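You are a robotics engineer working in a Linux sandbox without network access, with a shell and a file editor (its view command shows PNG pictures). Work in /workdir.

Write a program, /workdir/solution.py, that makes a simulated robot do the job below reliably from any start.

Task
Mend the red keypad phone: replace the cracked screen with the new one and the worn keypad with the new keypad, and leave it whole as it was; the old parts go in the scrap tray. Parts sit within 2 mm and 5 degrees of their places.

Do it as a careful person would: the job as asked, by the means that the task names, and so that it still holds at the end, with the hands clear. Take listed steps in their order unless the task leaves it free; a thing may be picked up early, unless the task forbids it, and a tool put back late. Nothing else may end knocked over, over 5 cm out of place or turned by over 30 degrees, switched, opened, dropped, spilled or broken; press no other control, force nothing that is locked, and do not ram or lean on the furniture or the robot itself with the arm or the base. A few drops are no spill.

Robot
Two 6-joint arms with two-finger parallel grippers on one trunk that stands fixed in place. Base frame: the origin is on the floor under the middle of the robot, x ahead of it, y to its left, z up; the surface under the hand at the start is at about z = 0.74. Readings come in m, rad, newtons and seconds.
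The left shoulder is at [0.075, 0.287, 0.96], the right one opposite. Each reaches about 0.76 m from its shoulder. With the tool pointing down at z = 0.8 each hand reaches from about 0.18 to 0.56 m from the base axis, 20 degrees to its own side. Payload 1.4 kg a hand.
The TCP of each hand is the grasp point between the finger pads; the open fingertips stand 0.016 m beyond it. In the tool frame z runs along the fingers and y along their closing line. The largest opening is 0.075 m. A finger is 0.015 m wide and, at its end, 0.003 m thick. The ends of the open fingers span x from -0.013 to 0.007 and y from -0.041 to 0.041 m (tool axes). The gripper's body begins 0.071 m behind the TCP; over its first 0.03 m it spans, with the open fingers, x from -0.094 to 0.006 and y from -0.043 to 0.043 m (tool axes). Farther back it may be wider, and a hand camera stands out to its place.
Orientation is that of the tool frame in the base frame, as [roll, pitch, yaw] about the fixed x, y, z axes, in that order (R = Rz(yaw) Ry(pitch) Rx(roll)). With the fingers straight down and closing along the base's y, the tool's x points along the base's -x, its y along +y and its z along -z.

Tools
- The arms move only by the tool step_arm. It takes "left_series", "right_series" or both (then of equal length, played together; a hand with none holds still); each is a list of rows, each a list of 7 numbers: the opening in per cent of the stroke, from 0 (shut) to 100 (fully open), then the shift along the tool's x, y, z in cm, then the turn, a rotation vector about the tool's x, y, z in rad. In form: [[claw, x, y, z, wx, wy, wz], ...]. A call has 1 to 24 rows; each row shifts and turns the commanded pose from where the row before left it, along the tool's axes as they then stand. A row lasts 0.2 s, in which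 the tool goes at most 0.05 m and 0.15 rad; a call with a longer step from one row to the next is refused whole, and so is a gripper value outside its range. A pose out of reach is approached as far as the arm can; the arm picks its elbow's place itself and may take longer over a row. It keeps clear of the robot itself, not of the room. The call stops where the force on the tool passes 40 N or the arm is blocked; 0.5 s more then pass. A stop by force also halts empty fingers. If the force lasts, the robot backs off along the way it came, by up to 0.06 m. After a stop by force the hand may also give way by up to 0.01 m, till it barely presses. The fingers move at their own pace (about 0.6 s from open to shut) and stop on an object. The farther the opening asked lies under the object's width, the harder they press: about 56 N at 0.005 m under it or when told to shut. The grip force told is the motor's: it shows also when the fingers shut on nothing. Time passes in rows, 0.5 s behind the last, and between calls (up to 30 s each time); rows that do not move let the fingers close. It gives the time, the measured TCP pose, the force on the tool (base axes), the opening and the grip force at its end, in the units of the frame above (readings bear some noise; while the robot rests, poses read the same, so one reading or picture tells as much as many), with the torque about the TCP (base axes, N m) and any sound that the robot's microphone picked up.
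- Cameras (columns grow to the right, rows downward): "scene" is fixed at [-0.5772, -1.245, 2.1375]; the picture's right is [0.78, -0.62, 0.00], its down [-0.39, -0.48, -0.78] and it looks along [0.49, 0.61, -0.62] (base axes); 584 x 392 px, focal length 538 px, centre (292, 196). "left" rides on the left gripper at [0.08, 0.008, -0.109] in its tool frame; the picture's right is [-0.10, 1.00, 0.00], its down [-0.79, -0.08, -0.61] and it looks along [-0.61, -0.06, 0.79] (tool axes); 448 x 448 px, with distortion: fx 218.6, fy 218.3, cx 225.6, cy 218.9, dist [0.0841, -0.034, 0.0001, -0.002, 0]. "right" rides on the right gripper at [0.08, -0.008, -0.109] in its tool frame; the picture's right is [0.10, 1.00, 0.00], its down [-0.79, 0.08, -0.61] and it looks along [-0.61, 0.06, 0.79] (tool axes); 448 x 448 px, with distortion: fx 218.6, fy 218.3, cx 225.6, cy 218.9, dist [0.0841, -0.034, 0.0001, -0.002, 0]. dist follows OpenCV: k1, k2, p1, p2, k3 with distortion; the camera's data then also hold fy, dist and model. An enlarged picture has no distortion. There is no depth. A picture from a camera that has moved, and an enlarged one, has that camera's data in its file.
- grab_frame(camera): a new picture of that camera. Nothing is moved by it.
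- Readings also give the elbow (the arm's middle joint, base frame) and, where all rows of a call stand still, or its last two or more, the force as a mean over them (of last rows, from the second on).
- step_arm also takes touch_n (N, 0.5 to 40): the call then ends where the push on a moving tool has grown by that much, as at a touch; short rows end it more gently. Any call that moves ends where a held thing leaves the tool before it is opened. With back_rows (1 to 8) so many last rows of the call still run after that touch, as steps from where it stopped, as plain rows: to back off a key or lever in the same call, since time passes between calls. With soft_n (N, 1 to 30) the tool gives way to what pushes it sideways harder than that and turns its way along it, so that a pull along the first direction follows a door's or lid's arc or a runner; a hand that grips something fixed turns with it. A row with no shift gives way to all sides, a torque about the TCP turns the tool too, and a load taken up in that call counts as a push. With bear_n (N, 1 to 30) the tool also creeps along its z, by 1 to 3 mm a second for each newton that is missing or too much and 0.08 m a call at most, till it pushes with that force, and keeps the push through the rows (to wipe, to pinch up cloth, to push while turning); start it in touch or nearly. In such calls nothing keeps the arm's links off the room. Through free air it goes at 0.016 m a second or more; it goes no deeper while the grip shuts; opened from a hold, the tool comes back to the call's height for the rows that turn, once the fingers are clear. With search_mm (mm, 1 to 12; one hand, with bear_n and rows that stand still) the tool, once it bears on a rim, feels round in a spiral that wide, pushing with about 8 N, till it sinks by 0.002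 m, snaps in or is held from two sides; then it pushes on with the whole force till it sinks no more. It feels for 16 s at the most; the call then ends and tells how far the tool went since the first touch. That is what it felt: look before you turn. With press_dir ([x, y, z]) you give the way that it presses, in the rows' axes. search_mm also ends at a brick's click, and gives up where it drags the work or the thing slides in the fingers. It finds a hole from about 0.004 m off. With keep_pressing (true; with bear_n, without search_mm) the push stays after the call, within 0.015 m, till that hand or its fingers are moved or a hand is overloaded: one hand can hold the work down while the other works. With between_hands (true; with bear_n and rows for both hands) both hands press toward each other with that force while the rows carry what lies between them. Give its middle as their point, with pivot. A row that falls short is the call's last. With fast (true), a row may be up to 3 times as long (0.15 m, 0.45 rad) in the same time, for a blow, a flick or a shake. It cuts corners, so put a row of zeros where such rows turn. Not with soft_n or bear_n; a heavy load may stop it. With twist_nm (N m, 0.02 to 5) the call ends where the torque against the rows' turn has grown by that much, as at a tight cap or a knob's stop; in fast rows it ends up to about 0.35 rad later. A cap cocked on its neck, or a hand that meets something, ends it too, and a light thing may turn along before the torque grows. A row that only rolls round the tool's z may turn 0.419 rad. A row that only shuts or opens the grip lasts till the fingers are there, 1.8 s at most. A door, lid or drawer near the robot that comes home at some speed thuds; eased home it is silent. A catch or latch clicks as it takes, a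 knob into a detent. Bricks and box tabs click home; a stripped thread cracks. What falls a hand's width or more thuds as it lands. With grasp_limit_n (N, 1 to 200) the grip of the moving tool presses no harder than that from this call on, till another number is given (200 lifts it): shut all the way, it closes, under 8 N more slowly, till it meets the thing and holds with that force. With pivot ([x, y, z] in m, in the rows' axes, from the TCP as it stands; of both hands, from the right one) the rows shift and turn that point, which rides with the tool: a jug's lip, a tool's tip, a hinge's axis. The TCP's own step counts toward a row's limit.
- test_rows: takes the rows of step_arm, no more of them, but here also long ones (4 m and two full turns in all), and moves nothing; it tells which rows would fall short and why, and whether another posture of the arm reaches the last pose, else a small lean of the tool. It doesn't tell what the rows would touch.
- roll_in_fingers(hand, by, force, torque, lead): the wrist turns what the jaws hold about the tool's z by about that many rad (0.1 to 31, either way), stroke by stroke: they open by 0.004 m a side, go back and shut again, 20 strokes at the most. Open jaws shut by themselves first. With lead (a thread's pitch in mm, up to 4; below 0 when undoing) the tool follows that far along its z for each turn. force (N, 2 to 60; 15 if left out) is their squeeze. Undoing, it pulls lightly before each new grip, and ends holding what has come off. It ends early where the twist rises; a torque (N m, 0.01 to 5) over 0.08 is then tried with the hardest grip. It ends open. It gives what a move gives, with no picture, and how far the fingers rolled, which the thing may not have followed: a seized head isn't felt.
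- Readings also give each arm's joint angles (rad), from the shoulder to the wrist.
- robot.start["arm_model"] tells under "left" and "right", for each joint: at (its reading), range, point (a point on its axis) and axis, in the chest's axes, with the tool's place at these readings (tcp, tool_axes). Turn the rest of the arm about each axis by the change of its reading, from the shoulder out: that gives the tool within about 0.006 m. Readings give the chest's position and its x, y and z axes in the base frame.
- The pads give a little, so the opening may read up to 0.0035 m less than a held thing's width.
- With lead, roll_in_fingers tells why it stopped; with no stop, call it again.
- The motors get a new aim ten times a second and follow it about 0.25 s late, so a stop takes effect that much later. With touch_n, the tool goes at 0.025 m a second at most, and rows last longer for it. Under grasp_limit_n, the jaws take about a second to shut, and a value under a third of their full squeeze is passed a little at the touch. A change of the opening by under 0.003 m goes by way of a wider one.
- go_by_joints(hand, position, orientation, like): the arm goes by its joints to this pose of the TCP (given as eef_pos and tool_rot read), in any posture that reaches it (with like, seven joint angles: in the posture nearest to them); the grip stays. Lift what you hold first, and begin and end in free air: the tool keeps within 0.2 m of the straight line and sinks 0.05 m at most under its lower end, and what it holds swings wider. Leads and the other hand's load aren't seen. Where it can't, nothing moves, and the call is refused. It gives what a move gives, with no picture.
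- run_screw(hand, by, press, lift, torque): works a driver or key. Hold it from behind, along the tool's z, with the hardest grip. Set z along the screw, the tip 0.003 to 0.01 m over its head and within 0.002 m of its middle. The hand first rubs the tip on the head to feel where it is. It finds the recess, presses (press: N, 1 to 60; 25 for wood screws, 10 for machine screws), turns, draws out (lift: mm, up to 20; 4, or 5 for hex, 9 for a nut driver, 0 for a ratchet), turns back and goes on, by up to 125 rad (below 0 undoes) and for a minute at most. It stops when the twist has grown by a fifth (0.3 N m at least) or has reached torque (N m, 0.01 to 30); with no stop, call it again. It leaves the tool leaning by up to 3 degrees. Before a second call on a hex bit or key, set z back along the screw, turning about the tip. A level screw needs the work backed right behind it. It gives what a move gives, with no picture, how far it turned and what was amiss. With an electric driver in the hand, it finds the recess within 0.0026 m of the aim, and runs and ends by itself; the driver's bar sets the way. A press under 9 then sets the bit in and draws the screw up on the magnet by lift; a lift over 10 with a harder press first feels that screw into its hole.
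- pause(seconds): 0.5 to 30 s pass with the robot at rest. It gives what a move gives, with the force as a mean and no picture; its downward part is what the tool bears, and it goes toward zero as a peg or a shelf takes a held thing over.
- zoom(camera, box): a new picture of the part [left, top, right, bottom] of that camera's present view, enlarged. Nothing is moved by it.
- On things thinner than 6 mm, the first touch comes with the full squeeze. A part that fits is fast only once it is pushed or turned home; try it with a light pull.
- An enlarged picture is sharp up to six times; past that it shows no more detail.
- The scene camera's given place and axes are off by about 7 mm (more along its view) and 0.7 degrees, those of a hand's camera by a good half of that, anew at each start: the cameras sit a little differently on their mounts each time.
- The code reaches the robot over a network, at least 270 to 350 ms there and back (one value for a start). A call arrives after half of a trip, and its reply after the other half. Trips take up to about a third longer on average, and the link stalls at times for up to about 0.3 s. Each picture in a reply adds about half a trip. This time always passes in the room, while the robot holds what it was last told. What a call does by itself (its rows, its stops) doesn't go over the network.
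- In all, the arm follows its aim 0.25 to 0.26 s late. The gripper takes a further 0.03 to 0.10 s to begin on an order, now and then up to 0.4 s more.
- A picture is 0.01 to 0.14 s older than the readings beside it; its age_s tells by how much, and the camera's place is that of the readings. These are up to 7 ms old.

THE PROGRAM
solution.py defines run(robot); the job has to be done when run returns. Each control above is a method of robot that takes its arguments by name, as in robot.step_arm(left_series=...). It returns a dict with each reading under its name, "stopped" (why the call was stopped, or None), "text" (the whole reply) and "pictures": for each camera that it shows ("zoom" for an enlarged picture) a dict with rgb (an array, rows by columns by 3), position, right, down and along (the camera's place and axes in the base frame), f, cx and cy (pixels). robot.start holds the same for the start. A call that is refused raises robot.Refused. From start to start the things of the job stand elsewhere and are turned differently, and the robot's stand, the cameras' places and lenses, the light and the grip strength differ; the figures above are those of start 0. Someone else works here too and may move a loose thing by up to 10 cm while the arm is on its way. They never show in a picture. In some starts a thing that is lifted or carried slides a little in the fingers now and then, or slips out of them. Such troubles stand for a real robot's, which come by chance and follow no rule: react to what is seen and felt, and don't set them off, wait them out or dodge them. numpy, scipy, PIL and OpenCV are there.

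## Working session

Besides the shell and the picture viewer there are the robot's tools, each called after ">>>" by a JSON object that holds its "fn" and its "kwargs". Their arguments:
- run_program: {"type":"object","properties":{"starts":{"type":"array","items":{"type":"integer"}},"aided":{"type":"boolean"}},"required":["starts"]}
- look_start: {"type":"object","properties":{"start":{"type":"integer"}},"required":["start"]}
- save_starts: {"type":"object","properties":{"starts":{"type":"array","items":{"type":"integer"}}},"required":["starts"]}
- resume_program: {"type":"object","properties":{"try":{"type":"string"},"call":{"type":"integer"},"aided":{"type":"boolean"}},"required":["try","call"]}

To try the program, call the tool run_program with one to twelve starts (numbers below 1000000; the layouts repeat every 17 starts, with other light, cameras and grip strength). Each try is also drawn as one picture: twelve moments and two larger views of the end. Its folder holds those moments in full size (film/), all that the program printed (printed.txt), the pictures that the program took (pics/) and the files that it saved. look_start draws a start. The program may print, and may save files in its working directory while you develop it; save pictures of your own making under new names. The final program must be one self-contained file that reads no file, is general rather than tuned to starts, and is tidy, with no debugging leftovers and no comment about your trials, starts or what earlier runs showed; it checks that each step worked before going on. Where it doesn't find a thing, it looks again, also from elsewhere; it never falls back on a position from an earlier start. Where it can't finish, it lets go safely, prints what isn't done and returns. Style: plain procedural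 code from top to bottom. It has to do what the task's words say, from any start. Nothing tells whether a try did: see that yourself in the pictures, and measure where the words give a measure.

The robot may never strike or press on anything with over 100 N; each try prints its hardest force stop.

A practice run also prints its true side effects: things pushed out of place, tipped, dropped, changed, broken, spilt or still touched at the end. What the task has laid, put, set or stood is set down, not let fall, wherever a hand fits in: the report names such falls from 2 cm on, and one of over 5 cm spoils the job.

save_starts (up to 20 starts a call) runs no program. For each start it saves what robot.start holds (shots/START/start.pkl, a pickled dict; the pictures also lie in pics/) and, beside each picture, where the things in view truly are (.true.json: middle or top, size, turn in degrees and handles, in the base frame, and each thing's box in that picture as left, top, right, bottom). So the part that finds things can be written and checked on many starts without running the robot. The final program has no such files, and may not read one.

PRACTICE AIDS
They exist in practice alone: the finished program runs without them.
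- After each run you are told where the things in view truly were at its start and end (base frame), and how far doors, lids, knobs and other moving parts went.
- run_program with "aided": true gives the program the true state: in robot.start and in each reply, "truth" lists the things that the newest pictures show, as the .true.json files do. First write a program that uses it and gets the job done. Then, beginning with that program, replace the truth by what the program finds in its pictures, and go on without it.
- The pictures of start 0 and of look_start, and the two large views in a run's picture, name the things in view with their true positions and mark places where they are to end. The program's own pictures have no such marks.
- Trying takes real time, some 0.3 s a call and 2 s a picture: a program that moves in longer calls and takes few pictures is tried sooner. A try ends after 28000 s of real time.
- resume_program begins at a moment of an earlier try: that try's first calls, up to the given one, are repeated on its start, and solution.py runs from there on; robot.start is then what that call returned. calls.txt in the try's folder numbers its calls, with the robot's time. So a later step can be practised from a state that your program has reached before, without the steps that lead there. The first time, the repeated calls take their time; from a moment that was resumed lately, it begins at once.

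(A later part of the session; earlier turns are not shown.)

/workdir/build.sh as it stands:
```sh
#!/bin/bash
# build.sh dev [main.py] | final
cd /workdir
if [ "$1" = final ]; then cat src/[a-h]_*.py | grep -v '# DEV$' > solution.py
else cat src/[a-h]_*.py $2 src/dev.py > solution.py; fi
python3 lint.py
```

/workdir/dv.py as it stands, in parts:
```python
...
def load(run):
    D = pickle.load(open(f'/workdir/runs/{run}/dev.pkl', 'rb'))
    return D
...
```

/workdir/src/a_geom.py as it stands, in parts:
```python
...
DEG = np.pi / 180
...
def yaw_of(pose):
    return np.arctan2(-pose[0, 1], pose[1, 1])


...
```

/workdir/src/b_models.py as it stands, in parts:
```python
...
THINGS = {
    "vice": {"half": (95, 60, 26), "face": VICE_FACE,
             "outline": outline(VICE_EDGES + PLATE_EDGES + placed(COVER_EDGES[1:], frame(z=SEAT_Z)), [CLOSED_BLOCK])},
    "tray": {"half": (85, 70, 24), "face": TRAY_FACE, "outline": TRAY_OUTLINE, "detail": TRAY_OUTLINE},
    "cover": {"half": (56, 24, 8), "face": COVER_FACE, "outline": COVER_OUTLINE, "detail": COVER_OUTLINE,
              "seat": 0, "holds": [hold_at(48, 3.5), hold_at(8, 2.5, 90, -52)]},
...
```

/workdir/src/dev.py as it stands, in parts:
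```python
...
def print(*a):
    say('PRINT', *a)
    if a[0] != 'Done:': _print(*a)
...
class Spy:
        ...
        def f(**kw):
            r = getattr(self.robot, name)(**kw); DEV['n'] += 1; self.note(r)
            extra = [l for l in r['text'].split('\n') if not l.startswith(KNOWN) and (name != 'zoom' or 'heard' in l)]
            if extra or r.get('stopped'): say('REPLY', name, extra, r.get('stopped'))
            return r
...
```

```bash
cd /workdir; ./build.sh dev; n=$(grep -m1 "left the tool" runs/025_start58/log.txt | sed -E 's/\[([0-9]+).*/\1/'); ./pr 025_start58 $((n-12)) $((n+25)) | cut -c1-170
```

```text
[66 148s] phone 0.8 [ 1.9 0.3 -1.7 -22.6 -7.1 -1.5]
[67 148s] sight worn keypad 0.98 [-0.6 0.1 0.9 5.5 3.9 2.4]
[67 148s] miss [ -1. 2.3 -32.4 -14.4 0.5 -0.7]
[69 152s] sight worn keypad 0.98 [ 1.5 1. 0.7 -6.2 -0.5 5.4]
[69 152s] miss [ 0.1 2.6 -15.1 -1. 4. 4.4]
[71 156s] sight worn keypad 0.99 [-0. -0.3 -0.9 0.4 -2.3 -1. ]
[71 156s] miss [-0.9 0.7 -3.6 3.9 5. -0.4]
[73 158s] sight worn keypad 0.97 [-0. 0.1 0. -0.7 -1. -0.7]
[73 158s] miss [ 0.9 -1.1 0.8 -0.6 -0.1 -1.7]
[76 164s] held worn keypad 0.95 [-0.1 1.1 0.8 2.2 -0.7 1.9]
[76 164s] picked worn keypad 0.0389
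[77 167s] REPLY step_arm ['stopped in row 11 (left hand): the held thing left the tool; the commanded pose is now the measured one'] stopped in row 11 (left hand): the he
[77 167s] PRINT Trying again: stopped in row 11 (left hand): the held thing left the tool; the commanded pose is now the measured one
[84 176s] fallen? worn keypad 0.41 [ 3.9 4.3 2.6 -846. 4.2 148.9]
[85 176s] fallen? worn keypad 0.36 [ 1.3 -5.4 -3.5 -831.3 33.7 146. ]
[86 176s] fallen? worn keypad 0.69 [ 0.4 -2.1 9.6 -829. -93.1 -161. ]
[87 176s] fallen? worn keypad 0.88 [ 0.9 -1.7 10. -850.6 -102.7 -165.9]
[88 176s] fallen? worn keypad 0.33 [ -1.9 0.1 -1.5 70. 693.9 179. ]
[89 176s] fallen? worn keypad 0.39 [ -4.4 7.9 -0.1 101.9 682.8 269.8]
[89 176s] look_around worn keypad left [422.8 93.7 752. ] 0.154 [ 5.8 -99.7 10. -855.7 -13.2 30.5] 0.88
[89 176s] hindrance [np.float64(9.6), np.float64(-1.6)] False
[89 176s] choose worn keypad left True 10 18
[92 207s] sight worn keypad 0.89 [ -4.7 -4.8 2.2 -43.1 46.3 -15.9]
[92 207s] miss [ -4.4 -4.9 -30.3 -41.4 56. -11.7]
[94 210s] sight worn keypad 0.9 [ 0.5 0.8 -0.3 5.6 1.5 4.6]
[94 210s] miss [ 0.7 1. -14.8 5.6 5. 1.9]
[96 213s] sight worn keypad 0.87 [ 0.6 0. 0. 4.8 -1.2 -4.5]
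[96 213s] miss [-1.1 0.9 -0.9 7.4 5.8 -3.7]
[98 216s] sight worn keypad 0.87 [ 0.2 0.2 0.1 -0.9 -1.4 2. ]
[98 216s] miss [ 0.9 -0.2 0.4 0.9 -0.1 2.1]
```

```bash
cd /workdir && n=$(grep -m1 "INJECT fit_in new keypad" runs/025_start56/log.txt | sed -E 's/\[([0-9]+).*/\1/'); ./pr 025_start56 $n | cut -c1-150 | head -150
```

```text
[160 326s] PRINT INJECT fit_in new keypad [-35.0, -31.0, 44.0]
[160 326s] PRINT Trying again: the new keypad is not in the fingers
[167 335s] fallen? new keypad 0.24 [ -0.4 -0.1 -0.7 -25.6 796.3 12.5]
[168 335s] fallen? new keypad 0.09 [ -1.1 2.7 7.1 263. -74.4 20.7]
[169 335s] fallen? new keypad 0.48 [ -11.9 -2. 15.1 -327.5 13.4 -88.1]
[170 335s] fallen? new keypad 0.08 [ -1.8 4.8 4. 333.5 -12. -96.6]
[171 335s] fallen? new keypad 0.19 [ 5. 0.7 9.2 -151.9 740.5 -41.6]
[172 335s] fallen? new keypad 0.15 [ -0.8 -10.5 5.5 -8.6 -106.8 96. ]
[172 335s] look_around new keypad right [320.1 -67. 752. ] 0.154 None 0.48
[175 351s] fallen? new keypad 0.34 [ 0.5 0.9 2.1 232.4 -3.4 63.2]
[176 351s] fallen? new keypad 0.31 [ 4.2 -5.1 1.4 259.3 -205.9 -294. ]
[177 351s] fallen? new keypad 0.36 [ 3.7 1.5 6.6 -20.6 799.4 12.2]
[178 351s] fallen? new keypad 0.1 [ 6.9 -4.8 2.2 -28.1 861.5 -52. ]
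[179 351s] fallen? new keypad 0.15 [ -6.3 2.7 -9.9 -9.8 701.2 90.5]
[180 351s] fallen? new keypad 0.26 [ -7.7 6.2 -7.9 -20.9 679.9 16.5]
[180 351s] look_around new keypad right [240.1 -67. 752. ] 0.154 None 0.36
[184 371s] fallen? new keypad 0.15 [ -1.6 1. -2.3 -27.7 817.2 28.3]
[185 371s] fallen? new keypad 0.12 [ -2.3 4.3 4.1 86.5 652.1 -74.6]
[186 371s] fallen? new keypad 0.08 [ -0.3 6.2 4.6 229.8 572.7 -144.2]
[187 371s] fallen? new keypad 0.15 [ 1.3 1. 2. -32.2 818. 14.2]
[188 371s] fallen? new keypad 0.1 [ 5.1 6.7 9.6 736.3 55.4 -174.9]
[189 371s] fallen? new keypad 0.11 [ -0.7 -7.8 -10.6 -748.6 166.1 -78.9]
[189 371s] look_around new keypad left [320.1 33. 752. ] 0.154 None 0.12
[193 392s] fallen? new keypad 0.69 [ 2.5 -10.4 9.2 -96.6 -1002.9 0.3]
[194 392s] fallen? new keypad 0.1 [ -0.2 5. -12.2 -182.1 -77.5 171.8]
[195 392s] fallen? new keypad 0.09 [ 1.9 13. 5.5 144.5 -387.1 221.1]
[196 392s] fallen? new keypad 0.38 [ -5. 6.6 -15.3 387.6 764. -149.4]
[197 392s] fallen? new keypad 0.1 [ -5.8 10.6 -3. -28.8 -56.6 -144.7]
[198 392s] fallen? new keypad 0.1 [ 9. 12.2 -1.7 -513.6 -63.6 402. ]
[198 392s] look_around new keypad right [ 320.1 -167. 752. ] 0.154 None 0.69
[201 413s] fallen? new keypad 1.0 [ -3.1 1.2 11.2 725. -79.5 204.8]
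[201 413s] look_around new keypad right [400.1 -67. 752. ] 0.154 [-78.3 -2. 11.2 728. -3.3 4.7] 1.0
[201 413s] hindrance [np.float64(5.4), -6.0] False
[201 413s] choose new keypad right True 10 1
[204 429s] sight new keypad 0.2 [ -2.6 1.6 -2.7 -22.2 -34.9 3.6]
[205 429s] sight new keypad 0.35 [ 1.4 -39.5 8.4 -39. -48.8 -19. ]
[207 429s] fallen? new keypad 0.32 [ 6.4 -2.8 -4.7 -183.5 -70.7 19.4]
[208 429s] fallen? new keypad 0.13 [ -0.8 -1.4 1.6 684. 52.3 -111. ]
[209 429s] fallen? new keypad 0.3 [ -6.9 4.5 -2.7 57. 315.2 -46.8]
[210 429s] fallen? new keypad 0.36 [ 6. 6.8 -0.2 -128.5 -19.2 217.8]
[211 429s] fallen? new keypad 0.4 [ -0.8 8. -3.8 -626.2 87.5 44.9]
[212 429s] fallen? new keypad 0.52 [ -1.3 19.6 -5. 656. 192. 73.8]
[212 429s] look_around new keypad right [321.9 -69. 763.2] 0.135 None 0.4
[212 429s] PRINT Trying again: the new keypad is not where it was
[219 456s] fallen? new keypad 0.23 [ -0.9 -0.6 -1.9 -26. 800.7 16.5]
[220 456s] fallen? new keypad 0.11 [ 2.7 2.2 3. 30.7 -214.8 -178.6]
[221 456s] fallen? new keypad 0.16 [ 2.1 4.3 5.6 -899.6 12.8 20.7]
[222 456s] fallen? new keypad 0.42 [ 14.8 2.5 -17.3 -107.9 -36.7 -194.3]
[223 456s] fallen? new keypad 0.24 [ -0.7 -0. -1. -26.9 799.5 18. ]
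[224 456s] fallen? new keypad 0.15 [ 5.2 -2.1 -10.2 40.3 -93. 105.4]
[224 456s] look_around new keypad right [321.9 -69. 763.2] 0.154 None 0.42
[227 473s] fallen? new keypad 0.11 [ -3.1 3.8 -2.4 -643.8 -104.4 168.3]
[228 473s] fallen? new keypad 0.47 [ -1.5 1.4 -3.5 710.6 21.1 -113.2]
[229 473s] fallen? new keypad 0.31 [ 4.4 -5.7 1.2 249.2 -209.9 -295.5]
[230 473s] fallen? new keypad 0.14 [ -3.1 4. 11. 716.5 -19.9 61.7]
[231 473s] fallen? new keypad 0.13 [ -4. -5.5 5.3 -132.4 54.1 -158.9]
[232 473s] fallen? new keypad 0.26 [ -6.9 3.8 -9.3 -19.8 686.1 7.5]
[232 473s] look_around new keypad right [241.9 -69. 763.2] 0.154 None 0.47
[236 498s] fallen? new keypad 0.15 [ -6.2 -3.1 8. 486.4 -93.6 -258.5]
[237 498s] fallen? new keypad 0.11 [ 3. 8.5 -3.7 66.9 611.6 -211. ]
[238 498s] fallen? new keypad 0.11 [ 4.1 -1.7 4.3 -5. -103.6 -272. ]
[239 498s] fallen? new keypad 0.09 [ 1. 7.8 3.4 234. 570. -147.9]
[240 498s] fallen? new keypad 0.14 [ -3.7 8.8 -4.9 454. -42.5 -62.6]
[241 498s] fallen? new keypad 0.11 [ -2.6 -8. 3.5 -146.8 -0.8 -110.9]
[241 498s] look_around new keypad left [321.9 31. 763.2] 0.154 None 0.15
[244 519s] look_around new keypad right [ 321.9 -169. 763.2] 0.154 [ -2.6 103.4 -0.5 147.5 52.2 -352.1] 0.8
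[244 519s] hindrance [np.float64(1.6), np.float64(1.7)] False
[244 519s] choose new keypad right False 10 0
[246 528s] sight new keypad 0.39 [ 9.7 2.8 -9.8 148.5 -39.9 -105.2]
[247 528s] sight new keypad 0.3 [ -0. 3. 2.3 19. -100.8 -110.9]
[249 528s] fallen? new keypad 0.28 [ -1.3 0.2 -2. -21.4 733.8 15.1]
[250 528s] fallen? new keypad 0.23 [ -0. 2.7 6.5 318.3 35.6 6.6]
[251 528s] fallen? new keypad 0.17 [ -2.8 1.6 5.7 659.3 -77.4 -52.1]
[252 528s] fallen? new keypad 0.29 [ -3.4 -12.7 -2.6 586.3 -64.2 69.4]
[253 528s] fallen? new keypad 0.44 [ -5.1 10.6 -6.5 -19.8 626.5 6.2]
[254 528s] fallen? new keypad 0.21 [ -1. -0. -1.8 -21.1 732. 13.5]
[254 528s] look_around new keypad right [319.3 -65.5 762.7] 0.135 None 0.29
[254 528s] PRINT Trying again: the new keypad is not where it was
[260 551s] fallen? new keypad 0.24 [ -0.6 -0.3 -1.2 -28.6 795.9 12.1]
[261 551s] fallen? new keypad 0.11 [ 0.3 0. 4.3 22.3 -157.2 -142.4]
[262 551s] fallen? new keypad 0.08 [ -2.2 3.5 1.6 260.7 73.7 -102.1]
[263 551s] fallen? new keypad 0.22 [ -1.2 0.1 -1.6 -28.4 796.6 18. ]
[264 551s] fallen? new keypad 1.0 [ -0.4 -1.3 -0. 719.6 -150.2 402.3]
[264 551s] look_around new keypad right [319.3 -65.5 762.7] 0.154 [ 1.2 0.4 -0. 729.8 2.7 2.3] 1.0
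[264 551s] hindrance [np.float64(6.0), np.float64(-1.7)] False
[264 551s] choose new keypad right True 10 1
[267 574s] sight new keypad 0.48 [ -2.8 -0.8 1.3 -30.3 -34.7 2.6]
[268 574s] sight new keypad 0.52 [ -2.3 -2.3 2.2 4. -66.3 -25.7]
[270 574s] fallen? new keypad 0.28 [ -7.2 2.2 -4.2 -53. 334.8 -66.3]
[271 574s] fallen? new keypad 0.16 [ 9.3 0.1 -1.9 -67.5 -71.4 -135.8]
[272 574s] fallen? new keypad 0.34 [ -7.3 6.9 -2.9 60.5 351.5 -11.5]
[273 574s] fallen? new keypad 0.41 [ -1.7 0.2 -1.6 -613.6 111.2 -64.5]
[274 574s] fallen? new keypad 0.44 [ -2. 23.9 -6.4 466.3 68.8 -93. ]
[275 574s] fallen? new keypad 0.34 [ 7. 3.7 0.6 -146.9 -7.5 28.1]
[275 574s] look_around new keypad right [320.5 -65.2 762.6] 0.135 None 0.41
[275 574s] PRINT Trying again: the new keypad is not where it was
[282 604s] fallen? new keypad 0.24 [ -1. -0.3 -1.8 -28.3 797.5 17.7]
[283 604s] fallen? new keypad 0.09 [ -2. 3.4 1.9 32.5 246.2 118.7]
[284 604s] fallen? new keypad 0.08 [ -1.9 4.7 2.2 261.6 84.1 -100.8]
[285 604s] fallen? new keypad 0.11 [ 3.8 -6.3 -4.1 -565.6 -178.9 -157.8]
[286 604s] fallen? new keypad 0.21 [ -1.5 0. -2.2 -28.4 798.9 17.7]
[287 604s] fallen? new keypad 0.39 [ 10.8 0.5 -11.3 -234.5 -261. -191.6]
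[287 604s] look_around new keypad right [320.5 -65.2 762.6] 0.154 None 0.39
[290 624s] fallen? new keypad 0.12 [ -2.5 1. -2. -644.3 -83.5 206. ]
[291 624s] fallen? new keypad 0.31 [ 2.4 -1.5 3.2 -152.7 -9.1 -190.8]
[292 624s] fallen? new keypad 0.31 [ 4.3 -5.2 2. 239.8 -216.6 -294.6]
[293 624s] fallen? new keypad 0.12 [ 0. 7.8 6.7 665.5 48.2 69.4]
[294 624s] fallen? new keypad 0.14 [ -3.6 -4.9 4.8 398.7 -101.5 48.5]
[295 624s] fallen? new keypad 0.27 [ -7.6 6.1 -7.8 -20.8 681.5 17.8]
[295 624s] look_around new keypad right [240.5 -65.2 762.6] 0.154 None 0.31
[299 645s] fallen? new keypad 0.13 [ -2.8 -2.8 3.8 541.5 -97.3 -276.6]
[300 645s] fallen? new keypad 0.12 [ 0.1 7.1 4. 207.9 498.9 -155.3]
[301 645s] fallen? new keypad 0.12 [ 4.2 0.5 5.6 -12.2 -349.8 -84.5]
[302 645s] fallen? new keypad 0.09 [ 0.9 7. 3.8 161.7 607.2 -160.6]
[303 645s] fallen? new keypad 0.14 [ 2.1 -2.1 11.8 168.5 -473.9 -258.5]
[304 645s] fallen? new keypad 0.11 [ -2.1 -1.7 6.3 313.2 13.2 -53.9]
[304 645s] look_around new keypad left [320.5 34.8 762.6] 0.154 None 0.14
[308 666s] fallen? new keypad 0.46 [ 9.3 -2.3 -8.3 4.1 -681.2 192.6]
[309 666s] fallen? new keypad 0.12 [ -0.7 4.7 -22.5 -82.6 39.8 207.7]
[310 666s] fallen? new keypad 0.02 [ 2.6 2.3 -0.9 -15.1 -597.9 -29.2]
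[311 666s] fallen? new keypad 0.09 [ -4.4 6.1 11.6 -61.8 -573.3 117.2]
[312 666s] fallen? new keypad 0.38 [ -6.1 7. -13.9 380.4 762.7 -159.8]
[313 666s] fallen? new keypad 0.1 [ 1.5 9.4 -13.5 23.7 -168.7 -175.2]
[313 666s] look_around new keypad right [ 320.5 -165.2 762.6] 0.154 None 0.46
[316 682s] fallen? new keypad 0.1 [ 1.1 -2.5 -0.7 13.7 373.6 -201.1]
[317 682s] fallen? new keypad 1.0 [ -0.1 1.1 0.6 725.2 -79.8 204.8]
[317 682s] look_around new keypad right [400.5 -65.2 762.6] 0.154 [-78.5 -3.8 0.6 728.2 -3.5 4.7] 1.0
[317 682s] hindrance [np.float64(5.4), -6.0] False
[317 682s] choose new keypad right True 10 1
[320 697s] sight new keypad 0.22 [ -2.6 3.6 -3.1 -13.8 -28.9 7.5]
[321 697s] sight new keypad 0.36 [ 1.4 -39.6 8.7 -30.8 -32.4 -3.1]
[323 697s] fallen? new keypad 0.28 [ -6.4 2.8 -4.8 -80.7 349.2 55.2]
[324 697s] fallen? new keypad 0.35 [ 6.3 0.4 0.8 -141.2 -32.8 57.1]
[325 697s] fallen? new keypad 0.18 [ 10.7 1.3 -1.7 -121.5 -115.9 -114.7]
[326 697s] fallen? new keypad 0.38 [ -1.6 1.7 -2.1 -604. 109.6 -64.7]
[327 697s] fallen? new keypad 0.32 [ -5.7 2. -2. 83.3 219.1 -173.8]
[328 697s] fallen? new keypad 0.46 [ 0.8 -0.3 0.8 432. 286.5 398.4]
[328 697s] look_around new keypad right [322. -69. 763.2] 0.135 None 0.46
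[328 697s] PRINT Trying again: the new keypad is not where it was
[335 723s] fallen? new keypad 0.21 [ -0.4 -0.7 -1.2 -29. 800.1 10.3]
[336 723s] fallen? new keypad 0.1 [ 1.4 1.3 3.3 20.3 -175.4 -151.7]
[337 723s] fallen? new keypad 0.22 [ 2.9 4.1 5.6 -927.9 -32.2 4.4]
[338 723s] fallen? new keypad 0.22 [ -1.1 0.2 -1.4 -28.2 801.1 17.6]
[339 723s] fallen? new keypad 0.59 [ 14.1 -1.5 -18.5 636.9 116.5 344.5]
[340 723s] fallen? new keypad 0.16 [ 0.8 -9.7 1. -108.5 127.1 225. ]
[340 723s] look_around new keypad right [322. -69. 763.2] 0.154 None 0.59
[343 738s] fallen? new keypad 0.13 [ -8.5 7.9 -7.5 -61.3 792.6 -25. ]
[344 738s] fallen? new keypad 0.47 [ -1.3 1.4 -2.8 707.8 26.4 -96.8]
[345 738s] fallen? new keypad 0.29 [ 2.1 -6.7 -3.7 126.6 132.6 -330. ]
[346 738s] fallen? new keypad 0.13 [ -3.4 -5.6 5.4 124.6 -2.5 -67.8]
```

```bash
cd /workdir && cat t54.py; python3 t54.py 3 1 025_start56:166r,169,201,204,205,267 && ./pr 025_start56 346 | grep -v "fallen?" | cut -c1-150 | head -90
```

```text
from dv import *
ims=[]
for a in sys.argv[3:]:
    run,ns=a.split(':'); D=load(run)
    for n in ns.split(','):
        raw=n.endswith('r'); p=[p for p in D['pics'] if p['n']>=int(n.rstrip('r'))][0]; ims.append(show(pic(p),float(sys.argv[2]),[] if raw else None))
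tile(ims,int(sys.argv[1]),'o.png')
[348 738s] look_around new keypad right [242. -69. 763.2] 0.154 None 0.47
[357 758s] look_around new keypad left [322. 31. 763.2] 0.154 None 0.14
[360 778s] look_around new keypad right [ 322. -169. 763.2] 0.154 [ -2.9 103.5 -0.5 151. 57.2 -355.3] 0.8
[360 778s] hindrance [np.float64(1.6), np.float64(1.5)] False
[360 778s] choose new keypad right False 10 0
[362 787s] sight new keypad 0.29 [ -1.1 2.1 3.4 59.5 21.9 -115.1]
[363 787s] sight new keypad 0.41 [ 9.3 2.8 -8.7 136.3 -44.8 -104.8]
[370 787s] look_around new keypad right [319.1 -65.5 762.7] 0.135 None 0.29
[370 787s] PRINT Trying again: the new keypad is not where it was
[380 809s] look_around new keypad right [319.1 -65.5 762.7] 0.154 [ 0.4 0.1 0.4 729.7 5.8 2.7] 1.0
[380 809s] hindrance [np.float64(5.6), np.float64(-2.0)] False
[380 809s] choose new keypad right True 10 1
[383 830s] sight new keypad 0.99 [ 7.2 -0.4 1.8 -0.1 -63. -23.3]
[383 830s] miss [ 6.1 -0.8 -30. -1.2 -53.8 -22.9]
[385 833s] sight new keypad 0.99 [-2.3 1.1 -0.2 1.8 -0.8 3.1]
[385 833s] miss [ -1.3 1.4 -13.8 4.5 -2.8 3.3]
[387 836s] sight new keypad 0.99 [-1. 0.3 -0.1 1.5 -0.5 0.8]
[387 836s] miss [-1.9 0.5 -1.6 3.7 -2.9 3.1]
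[389 838s] sight new keypad 0.99 [-0.2 0. 0. -0.3 1.3 -1.3]
[389 838s] miss [ 0.8 0.5 0.8 17.1 -4. -0.6]
[393 849s] held new keypad 0.99 [-0.4 0.2 -0.1 -0.4 6.6 1.6]
[393 849s] picked new keypad 0.0439
[395 853s] held new keypad 0.97 [ 0. -0.1 0. -3.1 1.6 -0.2]
[396 855s] set down new keypad [-0.2 0.5 17.1 -3. 2.6 -1.4]
[396 855s] PRINT Trying again: something is in the way under the new keypad
[401 862s] held new keypad 0.95 [-0. 0. -0. -0.6 0.2 -0.5]
[402 864s] set down new keypad [-0.1 1.1 35.9 2.8 -0.4 -2. ]
[402 864s] PRINT Trying again: something is in the way under the new keypad
[407 870s] held new keypad 0.95 [-0. -0. 0. -0.2 0.2 0.1]
[408 872s] set down new keypad [-0.5 1. 38.4 1.2 0.7 -0.5]
[408 872s] PRINT Trying again: something is in the way under the new keypad
[413 878s] held new keypad 0.95 [-0. -0. 0. -0.2 0. -0.3]
[414 880s] set down new keypad [-0.5 0.9 38.3 4. -0.3 -1. ]
[414 880s] PRINT Trying again: something is in the way under the new keypad
[419 887s] held new keypad 0.96 [ 0. 0. 0. 0.6 -0.4 -0.3]
[420 890s] set down new keypad [-1. -0.2 14. 1.6 -0.2 -0.6]
[420 890s] PRINT Trying again: something is in the way under the new keypad
[425 897s] held new keypad 0.95 [-0. -0. 0. -0.5 0.2 -0.4]
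[426 901s] set down new keypad [ 0.5 0.8 1.5 3. -1.8 0.4]
[429 905s] sight new keypad 0.99 [ 0.8 0.5 -0.2 7.1 -17.4 2. ]
[431 912s] PRINT Not done: fit the new keypad, click the cover on
[431 912s] real 1657 cpu 341
```

View /workdir/o.png

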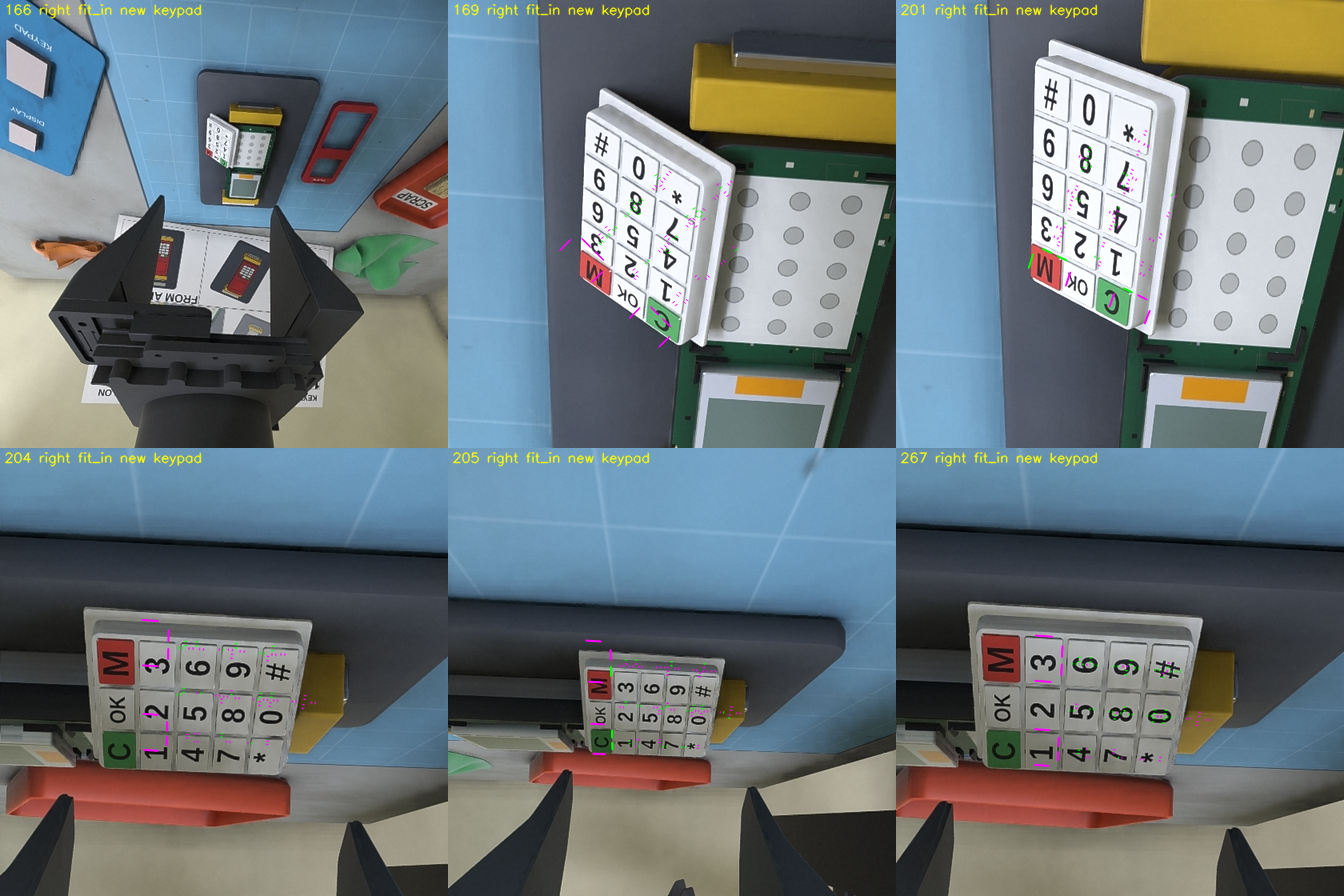

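```bash
cd /workdir && cat dv.py && cat > t56.py <<'EOF'
from dv import *
out=[]
for run in sorted(glob.glob('runs/02[25]_*')):
    D=load(run[5:])
    for p in D['pics']:
        F=p.get('fits',[])
        if not F or not p['tag']: continue
        name=' '.join(p['tag'].split()[1:]) or 'cover'
        if p['tag'] in('survey','clear_away'): continue
        t=p['truth'].get('red front cover' if name=='cover' else name)
        if t is None: continue
        g=F[0]['guess']; same=F[0]['model']['at'].shape==THINGS[name]['detail']['at'].shape
        kind='fallen' if F[0]['prior']==(12,15,10,14) else 'sight' if F[0]['prior'][1:]==(6,3,5) and same and F[-1]['share']<.72 else None
        if kind and norm(g[:2,3]-t['centre'][:2])<.028 and abs((yaw_of(g)/DEG-t['yaw']-90+180)%360-180)<35:
            q={k:v for k,v in p.items() if k not in('fits','truth')}; q.update(kind=kind,name=name,guess=g,true=t,run=run[5:],old=max(f['share'] for f in F[len(F)//2:]),prior=F[0]['prior'],solids=F[0]['solids'])
            out.append(q); print(run[5:],p['n'],kind,name,t['tilt'],round(q['old'],2),F[0]['prior'][0],((g[:3,3]-t['centre'])*1e3).round(),round((yaw_of(g)/DEG-t['yaw']-90+180)%360-180))
pickle.dump(out,open('/tmp/fallen.pkl','wb'))
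EOF
python3 t56.py
```

```text
"""offline helpers on dev.pkl"""
import pickle, glob, sys
src = ''.join(open(f).read() for f in sorted(glob.glob('/workdir/src/[a-h]_*.py')))
LAST = {}
REF={}; MATCH=[]
def DEV_match(v): MATCH.append(round(float(v),3))
def DEV_refine(pose,found,visible): REF[id(pose)]=(found>0.5,visible)
def DEV_fit(picture, model, pose, share, guess, prior): LAST.update(model=model, pose=pose, share=share, found=REF[id(pose)][0], visible=REF[id(pose)][1], guess=guess, prior=prior, eye=picture['eye']); REF.clear(); ALL.append(dict(LAST)); del ALL[:-50]
ALL=[]
def DEV_snap(*a): pass
def say(*a): pass
exec(src)
np.set_printoptions(precision=2, suppress=True, linewidth=200)
def load(run):
    D = pickle.load(open(f'/workdir/runs/{run}/dev.pkl', 'rb'))
    return D
def pic(p):
    p = dict(p); p['rgb'] = cv2.imdecode(p['rgb'], -1).astype(np.float32); p['free'] = cv2.imdecode(p['free'], -1).astype(np.float32); return p
def drawfit(img, p, f, k=1):
    p = dict(p, eye=f.get('eye', p['eye'])); m = f['model']
    a = project(p, apply(f['pose'], m['at'] - 0.6*m['half'])); b = project(p, apply(f['pose'], m['at'] + 0.6*m['half']))
    for u, v, fo, vi in zip(a, b, f['found'], f['visible']):
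        if vi or fo: cv2.line(img, tuple(np.int32(((u+.5)*k-.5)*16)), tuple(np.int32(((v+.5)*k-.5)*16)), (0,255,0) if fo else (255,0,255), 1, cv2.LINE_AA, 4)
def show(p, k=1, fits=None, label=True):
    img = cv2.resize(p['rgb'].astype(np.uint8), None, fx=k, fy=k, interpolation=cv2.INTER_CUBIC)
    if fits is None:
        fits = {id(f['model']): f for f in p.get('fits', [])}.values()
    for f in fits: drawfit(img, p, f, k)
    if label: cv2.putText(img, f"{p['n']} {p['side']} {p.get('tag')}", (4, 14), 0, 0.45, (255,255,0), 1, cv2.LINE_AA)
    return img
def tile(imgs, cols, out):
    h = max(i.shape[0] for i in imgs); w = max(i.shape[1] for i in imgs); rows = -(-len(imgs)//cols)
    M = np.zeros((rows*h, cols*w, 3), np.uint8)
    for n, i in enumerate(imgs): M[n//cols*h:n//cols*h+i.shape[0], n%cols*w:n%cols*w+i.shape[1]] = i
    cv2.imwrite(out, M[..., ::-1])
def true_pose(truth, name):
    t = truth[name]; return frame(t['centre'][0], t['centre'][1], t['foot_top_z'][0], (t['yaw'] + 90) * DEG)
if __name__ == '__main__':
    D = load(sys.argv[1]); cols = int(sys.argv[2]); k = float(sys.argv[3]); sel = sys.argv[4:]
    raw = 'raw' in sel
    ps = [p for p in D['pics'] if str(p['n']) in sel or str(p.get('tag')) in sel]
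    if not ps: print([(p['n'], p.get('tag')) for p in D['pics']])
    else: tile([show(pic(p), k, [] if raw else None) for p in ps], cols, '/workdir/o.png')
022_start52 94 fallen worn keypad 180 0.22 12 [-1. 11.  8.] -3
022_start52 102 fallen worn keypad 180 0.22 12 [-6. 12.  8.] -3
022_start52 110 fallen worn keypad 180 0.26 12 [ 2. 22.  8.] -3
022_start52 118 fallen worn keypad 180 0.17 12 [-8.  2.  8.] -3
022_start52 123 fallen worn keypad 180 0.15 12 [-9.  5.  8.] 33
022_start52 126 fallen worn keypad 180 0.21 12 [ 4. 11.  8.] -3
022_start52 143 fallen worn keypad 180 0.2 12 [-17.  -4.   8.] -3
022_start52 145 fallen worn keypad 180 0.27 12 [-19.  -2.   8.] 33
022_start52 153 fallen worn keypad 180 0.21 12 [-1. 11.  8.] -3
022_start52 161 fallen worn keypad 180 0.23 12 [-8. 12.  8.] -3
022_start52 165 fallen worn keypad 180 0.23 12 [-9. 15.  8.] 33
022_start52 169 fallen worn keypad 180 0.26 12 [ 4. 22.  8.] -3
022_start52 177 fallen worn keypad 180 0.18 12 [-8.  4.  8.] -3
022_start52 182 fallen worn keypad 180 0.17 12 [-8.  5.  8.] 33
022_start52 185 fallen worn keypad 180 0.19 12 [ 4. 11.  8.] -3
022_start52 202 fallen worn keypad 180 0.21 12 [-17.  -4.   8.] -3
022_start52 204 fallen worn keypad 180 0.26 12 [-17.  -2.   8.] 33
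022_start52 212 fallen worn keypad 180 0.24 12 [-1. 11.  8.] -3
022_start52 220 fallen worn keypad 180 0.24 12 [-9. 12.  8.] -3
022_start52 228 fallen worn keypad 180 0.44 12 [ 2. 24.  8.] -3
022_start52 236 fallen worn keypad 180 0.19 12 [-8.  4.  8.] -3
022_start52 241 fallen worn keypad 180 0.19 12 [-8.  5.  8.] 33
022_start52 244 fallen worn keypad 180 0.21 12 [ 4. 11.  8.] -3
022_start52 261 fallen worn keypad 180 0.21 12 [-17.  -4.   8.] -3
022_start52 263 fallen worn keypad 180 0.27 12 [-19.  -2.   8.] 33
022_start52 271 fallen worn keypad 180 0.22 12 [-1. 11.  8.] -3
022_start52 279 fallen worn keypad 180 0.24 12 [-6. 11.  8.] -3
022_start52 287 fallen worn keypad 180 0.25 12 [ 4. 21.  8.] -3
022_start52 295 fallen worn keypad 180 0.17 12 [-8.  2.  8.] -3
022_start52 299 fallen worn keypad 180 0.19 12 [-8.  5.  8.] 33
022_start52 303 fallen worn keypad 180 0.2 12 [ 4. 11.  8.] -3
022_start52 320 fallen worn keypad 180 0.22 12 [-17.  -4.   8.] -3
022_start52 324 fallen worn keypad 180 0.27 12 [-17.  -2.   8.] 33
022_start52 330 fallen worn keypad 180 0.22 12 [-3. 11.  8.] -3
022_start52 338 fallen worn keypad 180 0.23 12 [-6. 12.  8.] -3
022_start52 346 fallen worn keypad 180 0.46 12 [ 2. 22.  8.] -3
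022_start52 354 fallen worn keypad 180 0.19 12 [-8.  4.  8.] -3
022_start52 359 fallen worn keypad 180 0.2 12 [-8.  5.  8.] 33
022_start52 362 fallen worn keypad 180 0.23 12 [ 4. 11.  8.] -3
022_start52 379 fallen worn keypad 180 0.21 12 [-17.  -5.   8.] -3
022_start52 383 fallen worn keypad 180 0.26 12 [-19.  -2.   8.] 33
022_start52 389 fallen worn keypad 180 0.22 12 [-3. 11.  8.] -3
022_start52 397 fallen worn keypad 180 0.24 12 [-6. 11.  8.] -3
022_start52 405 fallen worn keypad 180 0.26 12 [ 2. 22.  8.] -3
022_start52 413 fallen worn keypad 180 0.17 12 [-8.  2.  8.] -3
022_start52 417 fallen worn keypad 180 0.2 12 [-8.  5.  8.] 33
022_start52 421 fallen worn keypad 180 0.2 12 [ 4. 11.  8.] -3
022_start52 438 fallen worn keypad 180 0.2 12 [-17.  -5.   8.] -3
022_start52 442 fallen worn keypad 180 0.48 12 [-17.  -4.   8.] 33
022_start52 448 fallen worn keypad 180 0.22 12 [-1. 11.  8.] -3
022_start52 456 fallen worn keypad 180 0.24 12 [-8. 12.  8.] -3
022_start52 460 fallen worn keypad 180 0.2 12 [-9. 15.  8.] 33
022_start52 464 fallen worn keypad 180 0.29 12 [ 2. 22.  8.] -3
022_start52 472 fallen worn keypad 180 0.19 12 [-8.  2.  8.] -3
022_start52 477 fallen worn keypad 180 0.17 12 [-8.  5.  8.] 33
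022_start52 480 fallen worn keypad 180 0.21 12 [ 4. 11.  8.] -3
022_start52 497 fallen worn keypad 180 0.22 12 [-15.  -7.   8.] -3
022_start52 499 fallen worn keypad 180 0.27 12 [-17.  -4.   8.] 33
022_start52 574 sight cracked screen 15 0.67 10 [-0.  6. -6.] 2
022_start52 575 sight cracked screen 15 0.71 28 [-0.  6. -6.] 2
022_start53 38 sight cover 21 0.65 10 [-0.  1. -7.] 0
022_start53 39 sight cover 21 0.64 28 [-0.  1. -7.] 0
022_start53 49 sight cover 21 0.62 10 [-0.  1. -7.] 0
022_start53 50 sight cover 21 0.62 28 [-0.  1. -7.] 0
022_start53 62 sight cover 21 0.57 10 [ 0.  1. -7.] -1
022_start53 63 sight cover 21 0.66 28 [ 0.  1. -7.] -1
022_start53 73 sight cover 21 0.61 10 [ 0.  1. -7.] -1
022_start53 74 sight cover 21 0.62 28 [ 0.  1. -7.] -1
022_start53 84 sight cover 21 0.67 10 [ 0.  1. -7.] -1
022_start53 85 sight cover 21 0.66 28 [ 0.  1. -7.] -1
022_start53 95 sight cover 21 0.7 10 [ 0.  1. -7.] 0
022_start53 96 sight cover 21 0.69 28 [ 0.  1. -7.] 0
022_start53 106 sight cover 21 0.69 10 [ 0.  1. -7.] 0
022_start53 107 sight cover 21 0.69 28 [ 0.  1. -7.] 0
022_start58 376 sight cover 0 0.7 10 [-0.  7. -3.] 2
022_start60 99 fallen worn keypad 5 0.95 12 [ 13. -12. -23.] 0
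022_start60 161 sight new screen 0 0.33 10 [  7.   1. -11.] 3
022_start62 68 fallen cracked screen 0 1.0 12 [-6. -7.  6.] 0
022_start62 244 sight cover 0 0.72 10 [-6.  3. -6.] -2
022_start62 245 sight cover 0 0.72 28 [-6.  3. -6.] -2
022_start62 247 fallen cover 0 0.72 12 [-6. -1. -6.] 0
022_start62 274 sight cover 0 0.72 10 [-6.  4. -6.] -1
022_start62 275 sight cover 0 0.71 28 [-6.  4. -6.] -1
022_start62 277 fallen cover 0 0.72 12 [-6.  0. -6.] 0
022_start62 304 sight cover 0 0.72 10 [-6.  3. -6.] -2
022_start62 305 sight cover 0 0.72 28 [-6.  3. -6.] -2
022_start62 307 fallen cover 0 0.72 12 [-6. -0. -6.] 0
022_start62 334 sight cover 0 0.72 10 [-5.  4. -6.] -2
022_start62 335 sight cover 0 0.72 28 [-5.  4. -6.] -2
022_start62 337 fallen cover 0 0.72 12 [-5.  1. -6.] 0
025_start52 100 fallen worn keypad 0 0.95 12 [  5.   5. -21.] 0
025_start53 94 fallen worn keypad 0 0.98 12 [-4.  7.  0.] -4
025_start53 301 fallen new keypad 39 0.41 12 [  6.   6. -13.] -26
025_start53 328 sight new keypad 39 0.38 10 [ 2.  3. -7.] -21
025_start53 329 sight new keypad 39 0.38 28 [ 2.  3. -7.] -21
025_start53 333 fallen new keypad 39 1.0 12 [-1.  7. -7.] -14
025_start55 104 fallen worn keypad 0 0.96 12 [ -1.   3. -21.] 0
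025_start56 53 fallen worn keypad 0 0.88 12 [-7.  6.  0.] 7
025_start56 169 fallen new keypad 42 0.48 12 [  8.  14. -14.] -34
025_start56 193 fallen new keypad 42 0.69 12 [  1.  12. -14.] -22
025_start56 201 fallen new keypad 42 1.0 12 [  1.   4. -14.] -10
025_start56 204 sight new keypad 42 0.2 10 [-2.  5. -3.] 2
025_start56 205 sight new keypad 42 0.35 28 [-2.  5. -3.] 2
025_start56 211 fallen new keypad 42 0.4 12 [  6. -10.  -3.] -22
025_start56 222 fallen new keypad 42 0.42 12 [-4. 10. -3.] -22
025_start56 246 sight new keypad 42 0.39 10 [-5.  8. -3.] -19
025_start56 247 sight new keypad 42 0.3 28 [-5.  8. -3.] -19
025_start56 264 fallen new keypad 42 1.0 12 [-3. 10. -3.] -22
025_start56 267 sight new keypad 42 0.48 10 [-3.  9. -3.] 2
025_start56 268 sight new keypad 42 0.52 28 [-3.  9. -3.] 2
025_start56 273 fallen new keypad 42 0.41 12 [ 8. -8. -3.] -22
025_start56 287 fallen new keypad 42 0.39 12 [-3. 10. -3.] -22
025_start56 308 fallen new keypad 42 0.46 12 [-5.  7. -3.] -22
025_start56 317 fallen new keypad 42 1.0 12 [-2.  4. -3.] -10
025_start56 320 sight new keypad 42 0.22 10 [-2.  5. -3.] 2
025_start56 321 sight new keypad 42 0.36 28 [-2.  5. -3.] 2
025_start56 326 fallen new keypad 42 0.38 12 [  8. -10.  -3.] -22
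025_start56 339 fallen new keypad 42 0.59 12 [-4. 10. -3.] -22
025_start56 362 sight new keypad 42 0.29 10 [-5.  8. -3.] -19
025_start56 363 sight new keypad 42 0.41 28 [-5.  8. -3.] -19
025_start56 380 fallen new keypad 42 1.0 12 [-3. 10. -3.] -22
025_start58 87 fallen worn keypad 49 0.88 12 [  4.   5. -15.] 12
025_start62 35 fallen cover 34 1.0 12 [  3.   1. -15.] -2
025_start62 73 fallen worn keypad 1 0.99 12 [  7.   4. -22.] 0
025_start62 175 fallen new keypad 35 0.44 12 [  8.  12. -13.] -27
025_start62 200 fallen new keypad 35 1.0 12 [  1.  -1. -13.] -15
025_start62 203 sight new keypad 35 0.23 10 [  1.  -1. -12.] -2
025_start62 204 sight new keypad 35 0.41 28 [  1.  -1. -12.] -2
025_start62 206 fallen new keypad 35 0.44 12 [ 13.  15. -12.] -27
025_start62 217 fallen new keypad 35 0.51 12 [  8.  12. -12.] -27
025_start62 242 fallen new keypad 35 1.0 12 [ -1.  -3. -12.] -15
025_start62 245 sight new keypad 35 0.34 10 [  1.  -1. -12.] -2
```

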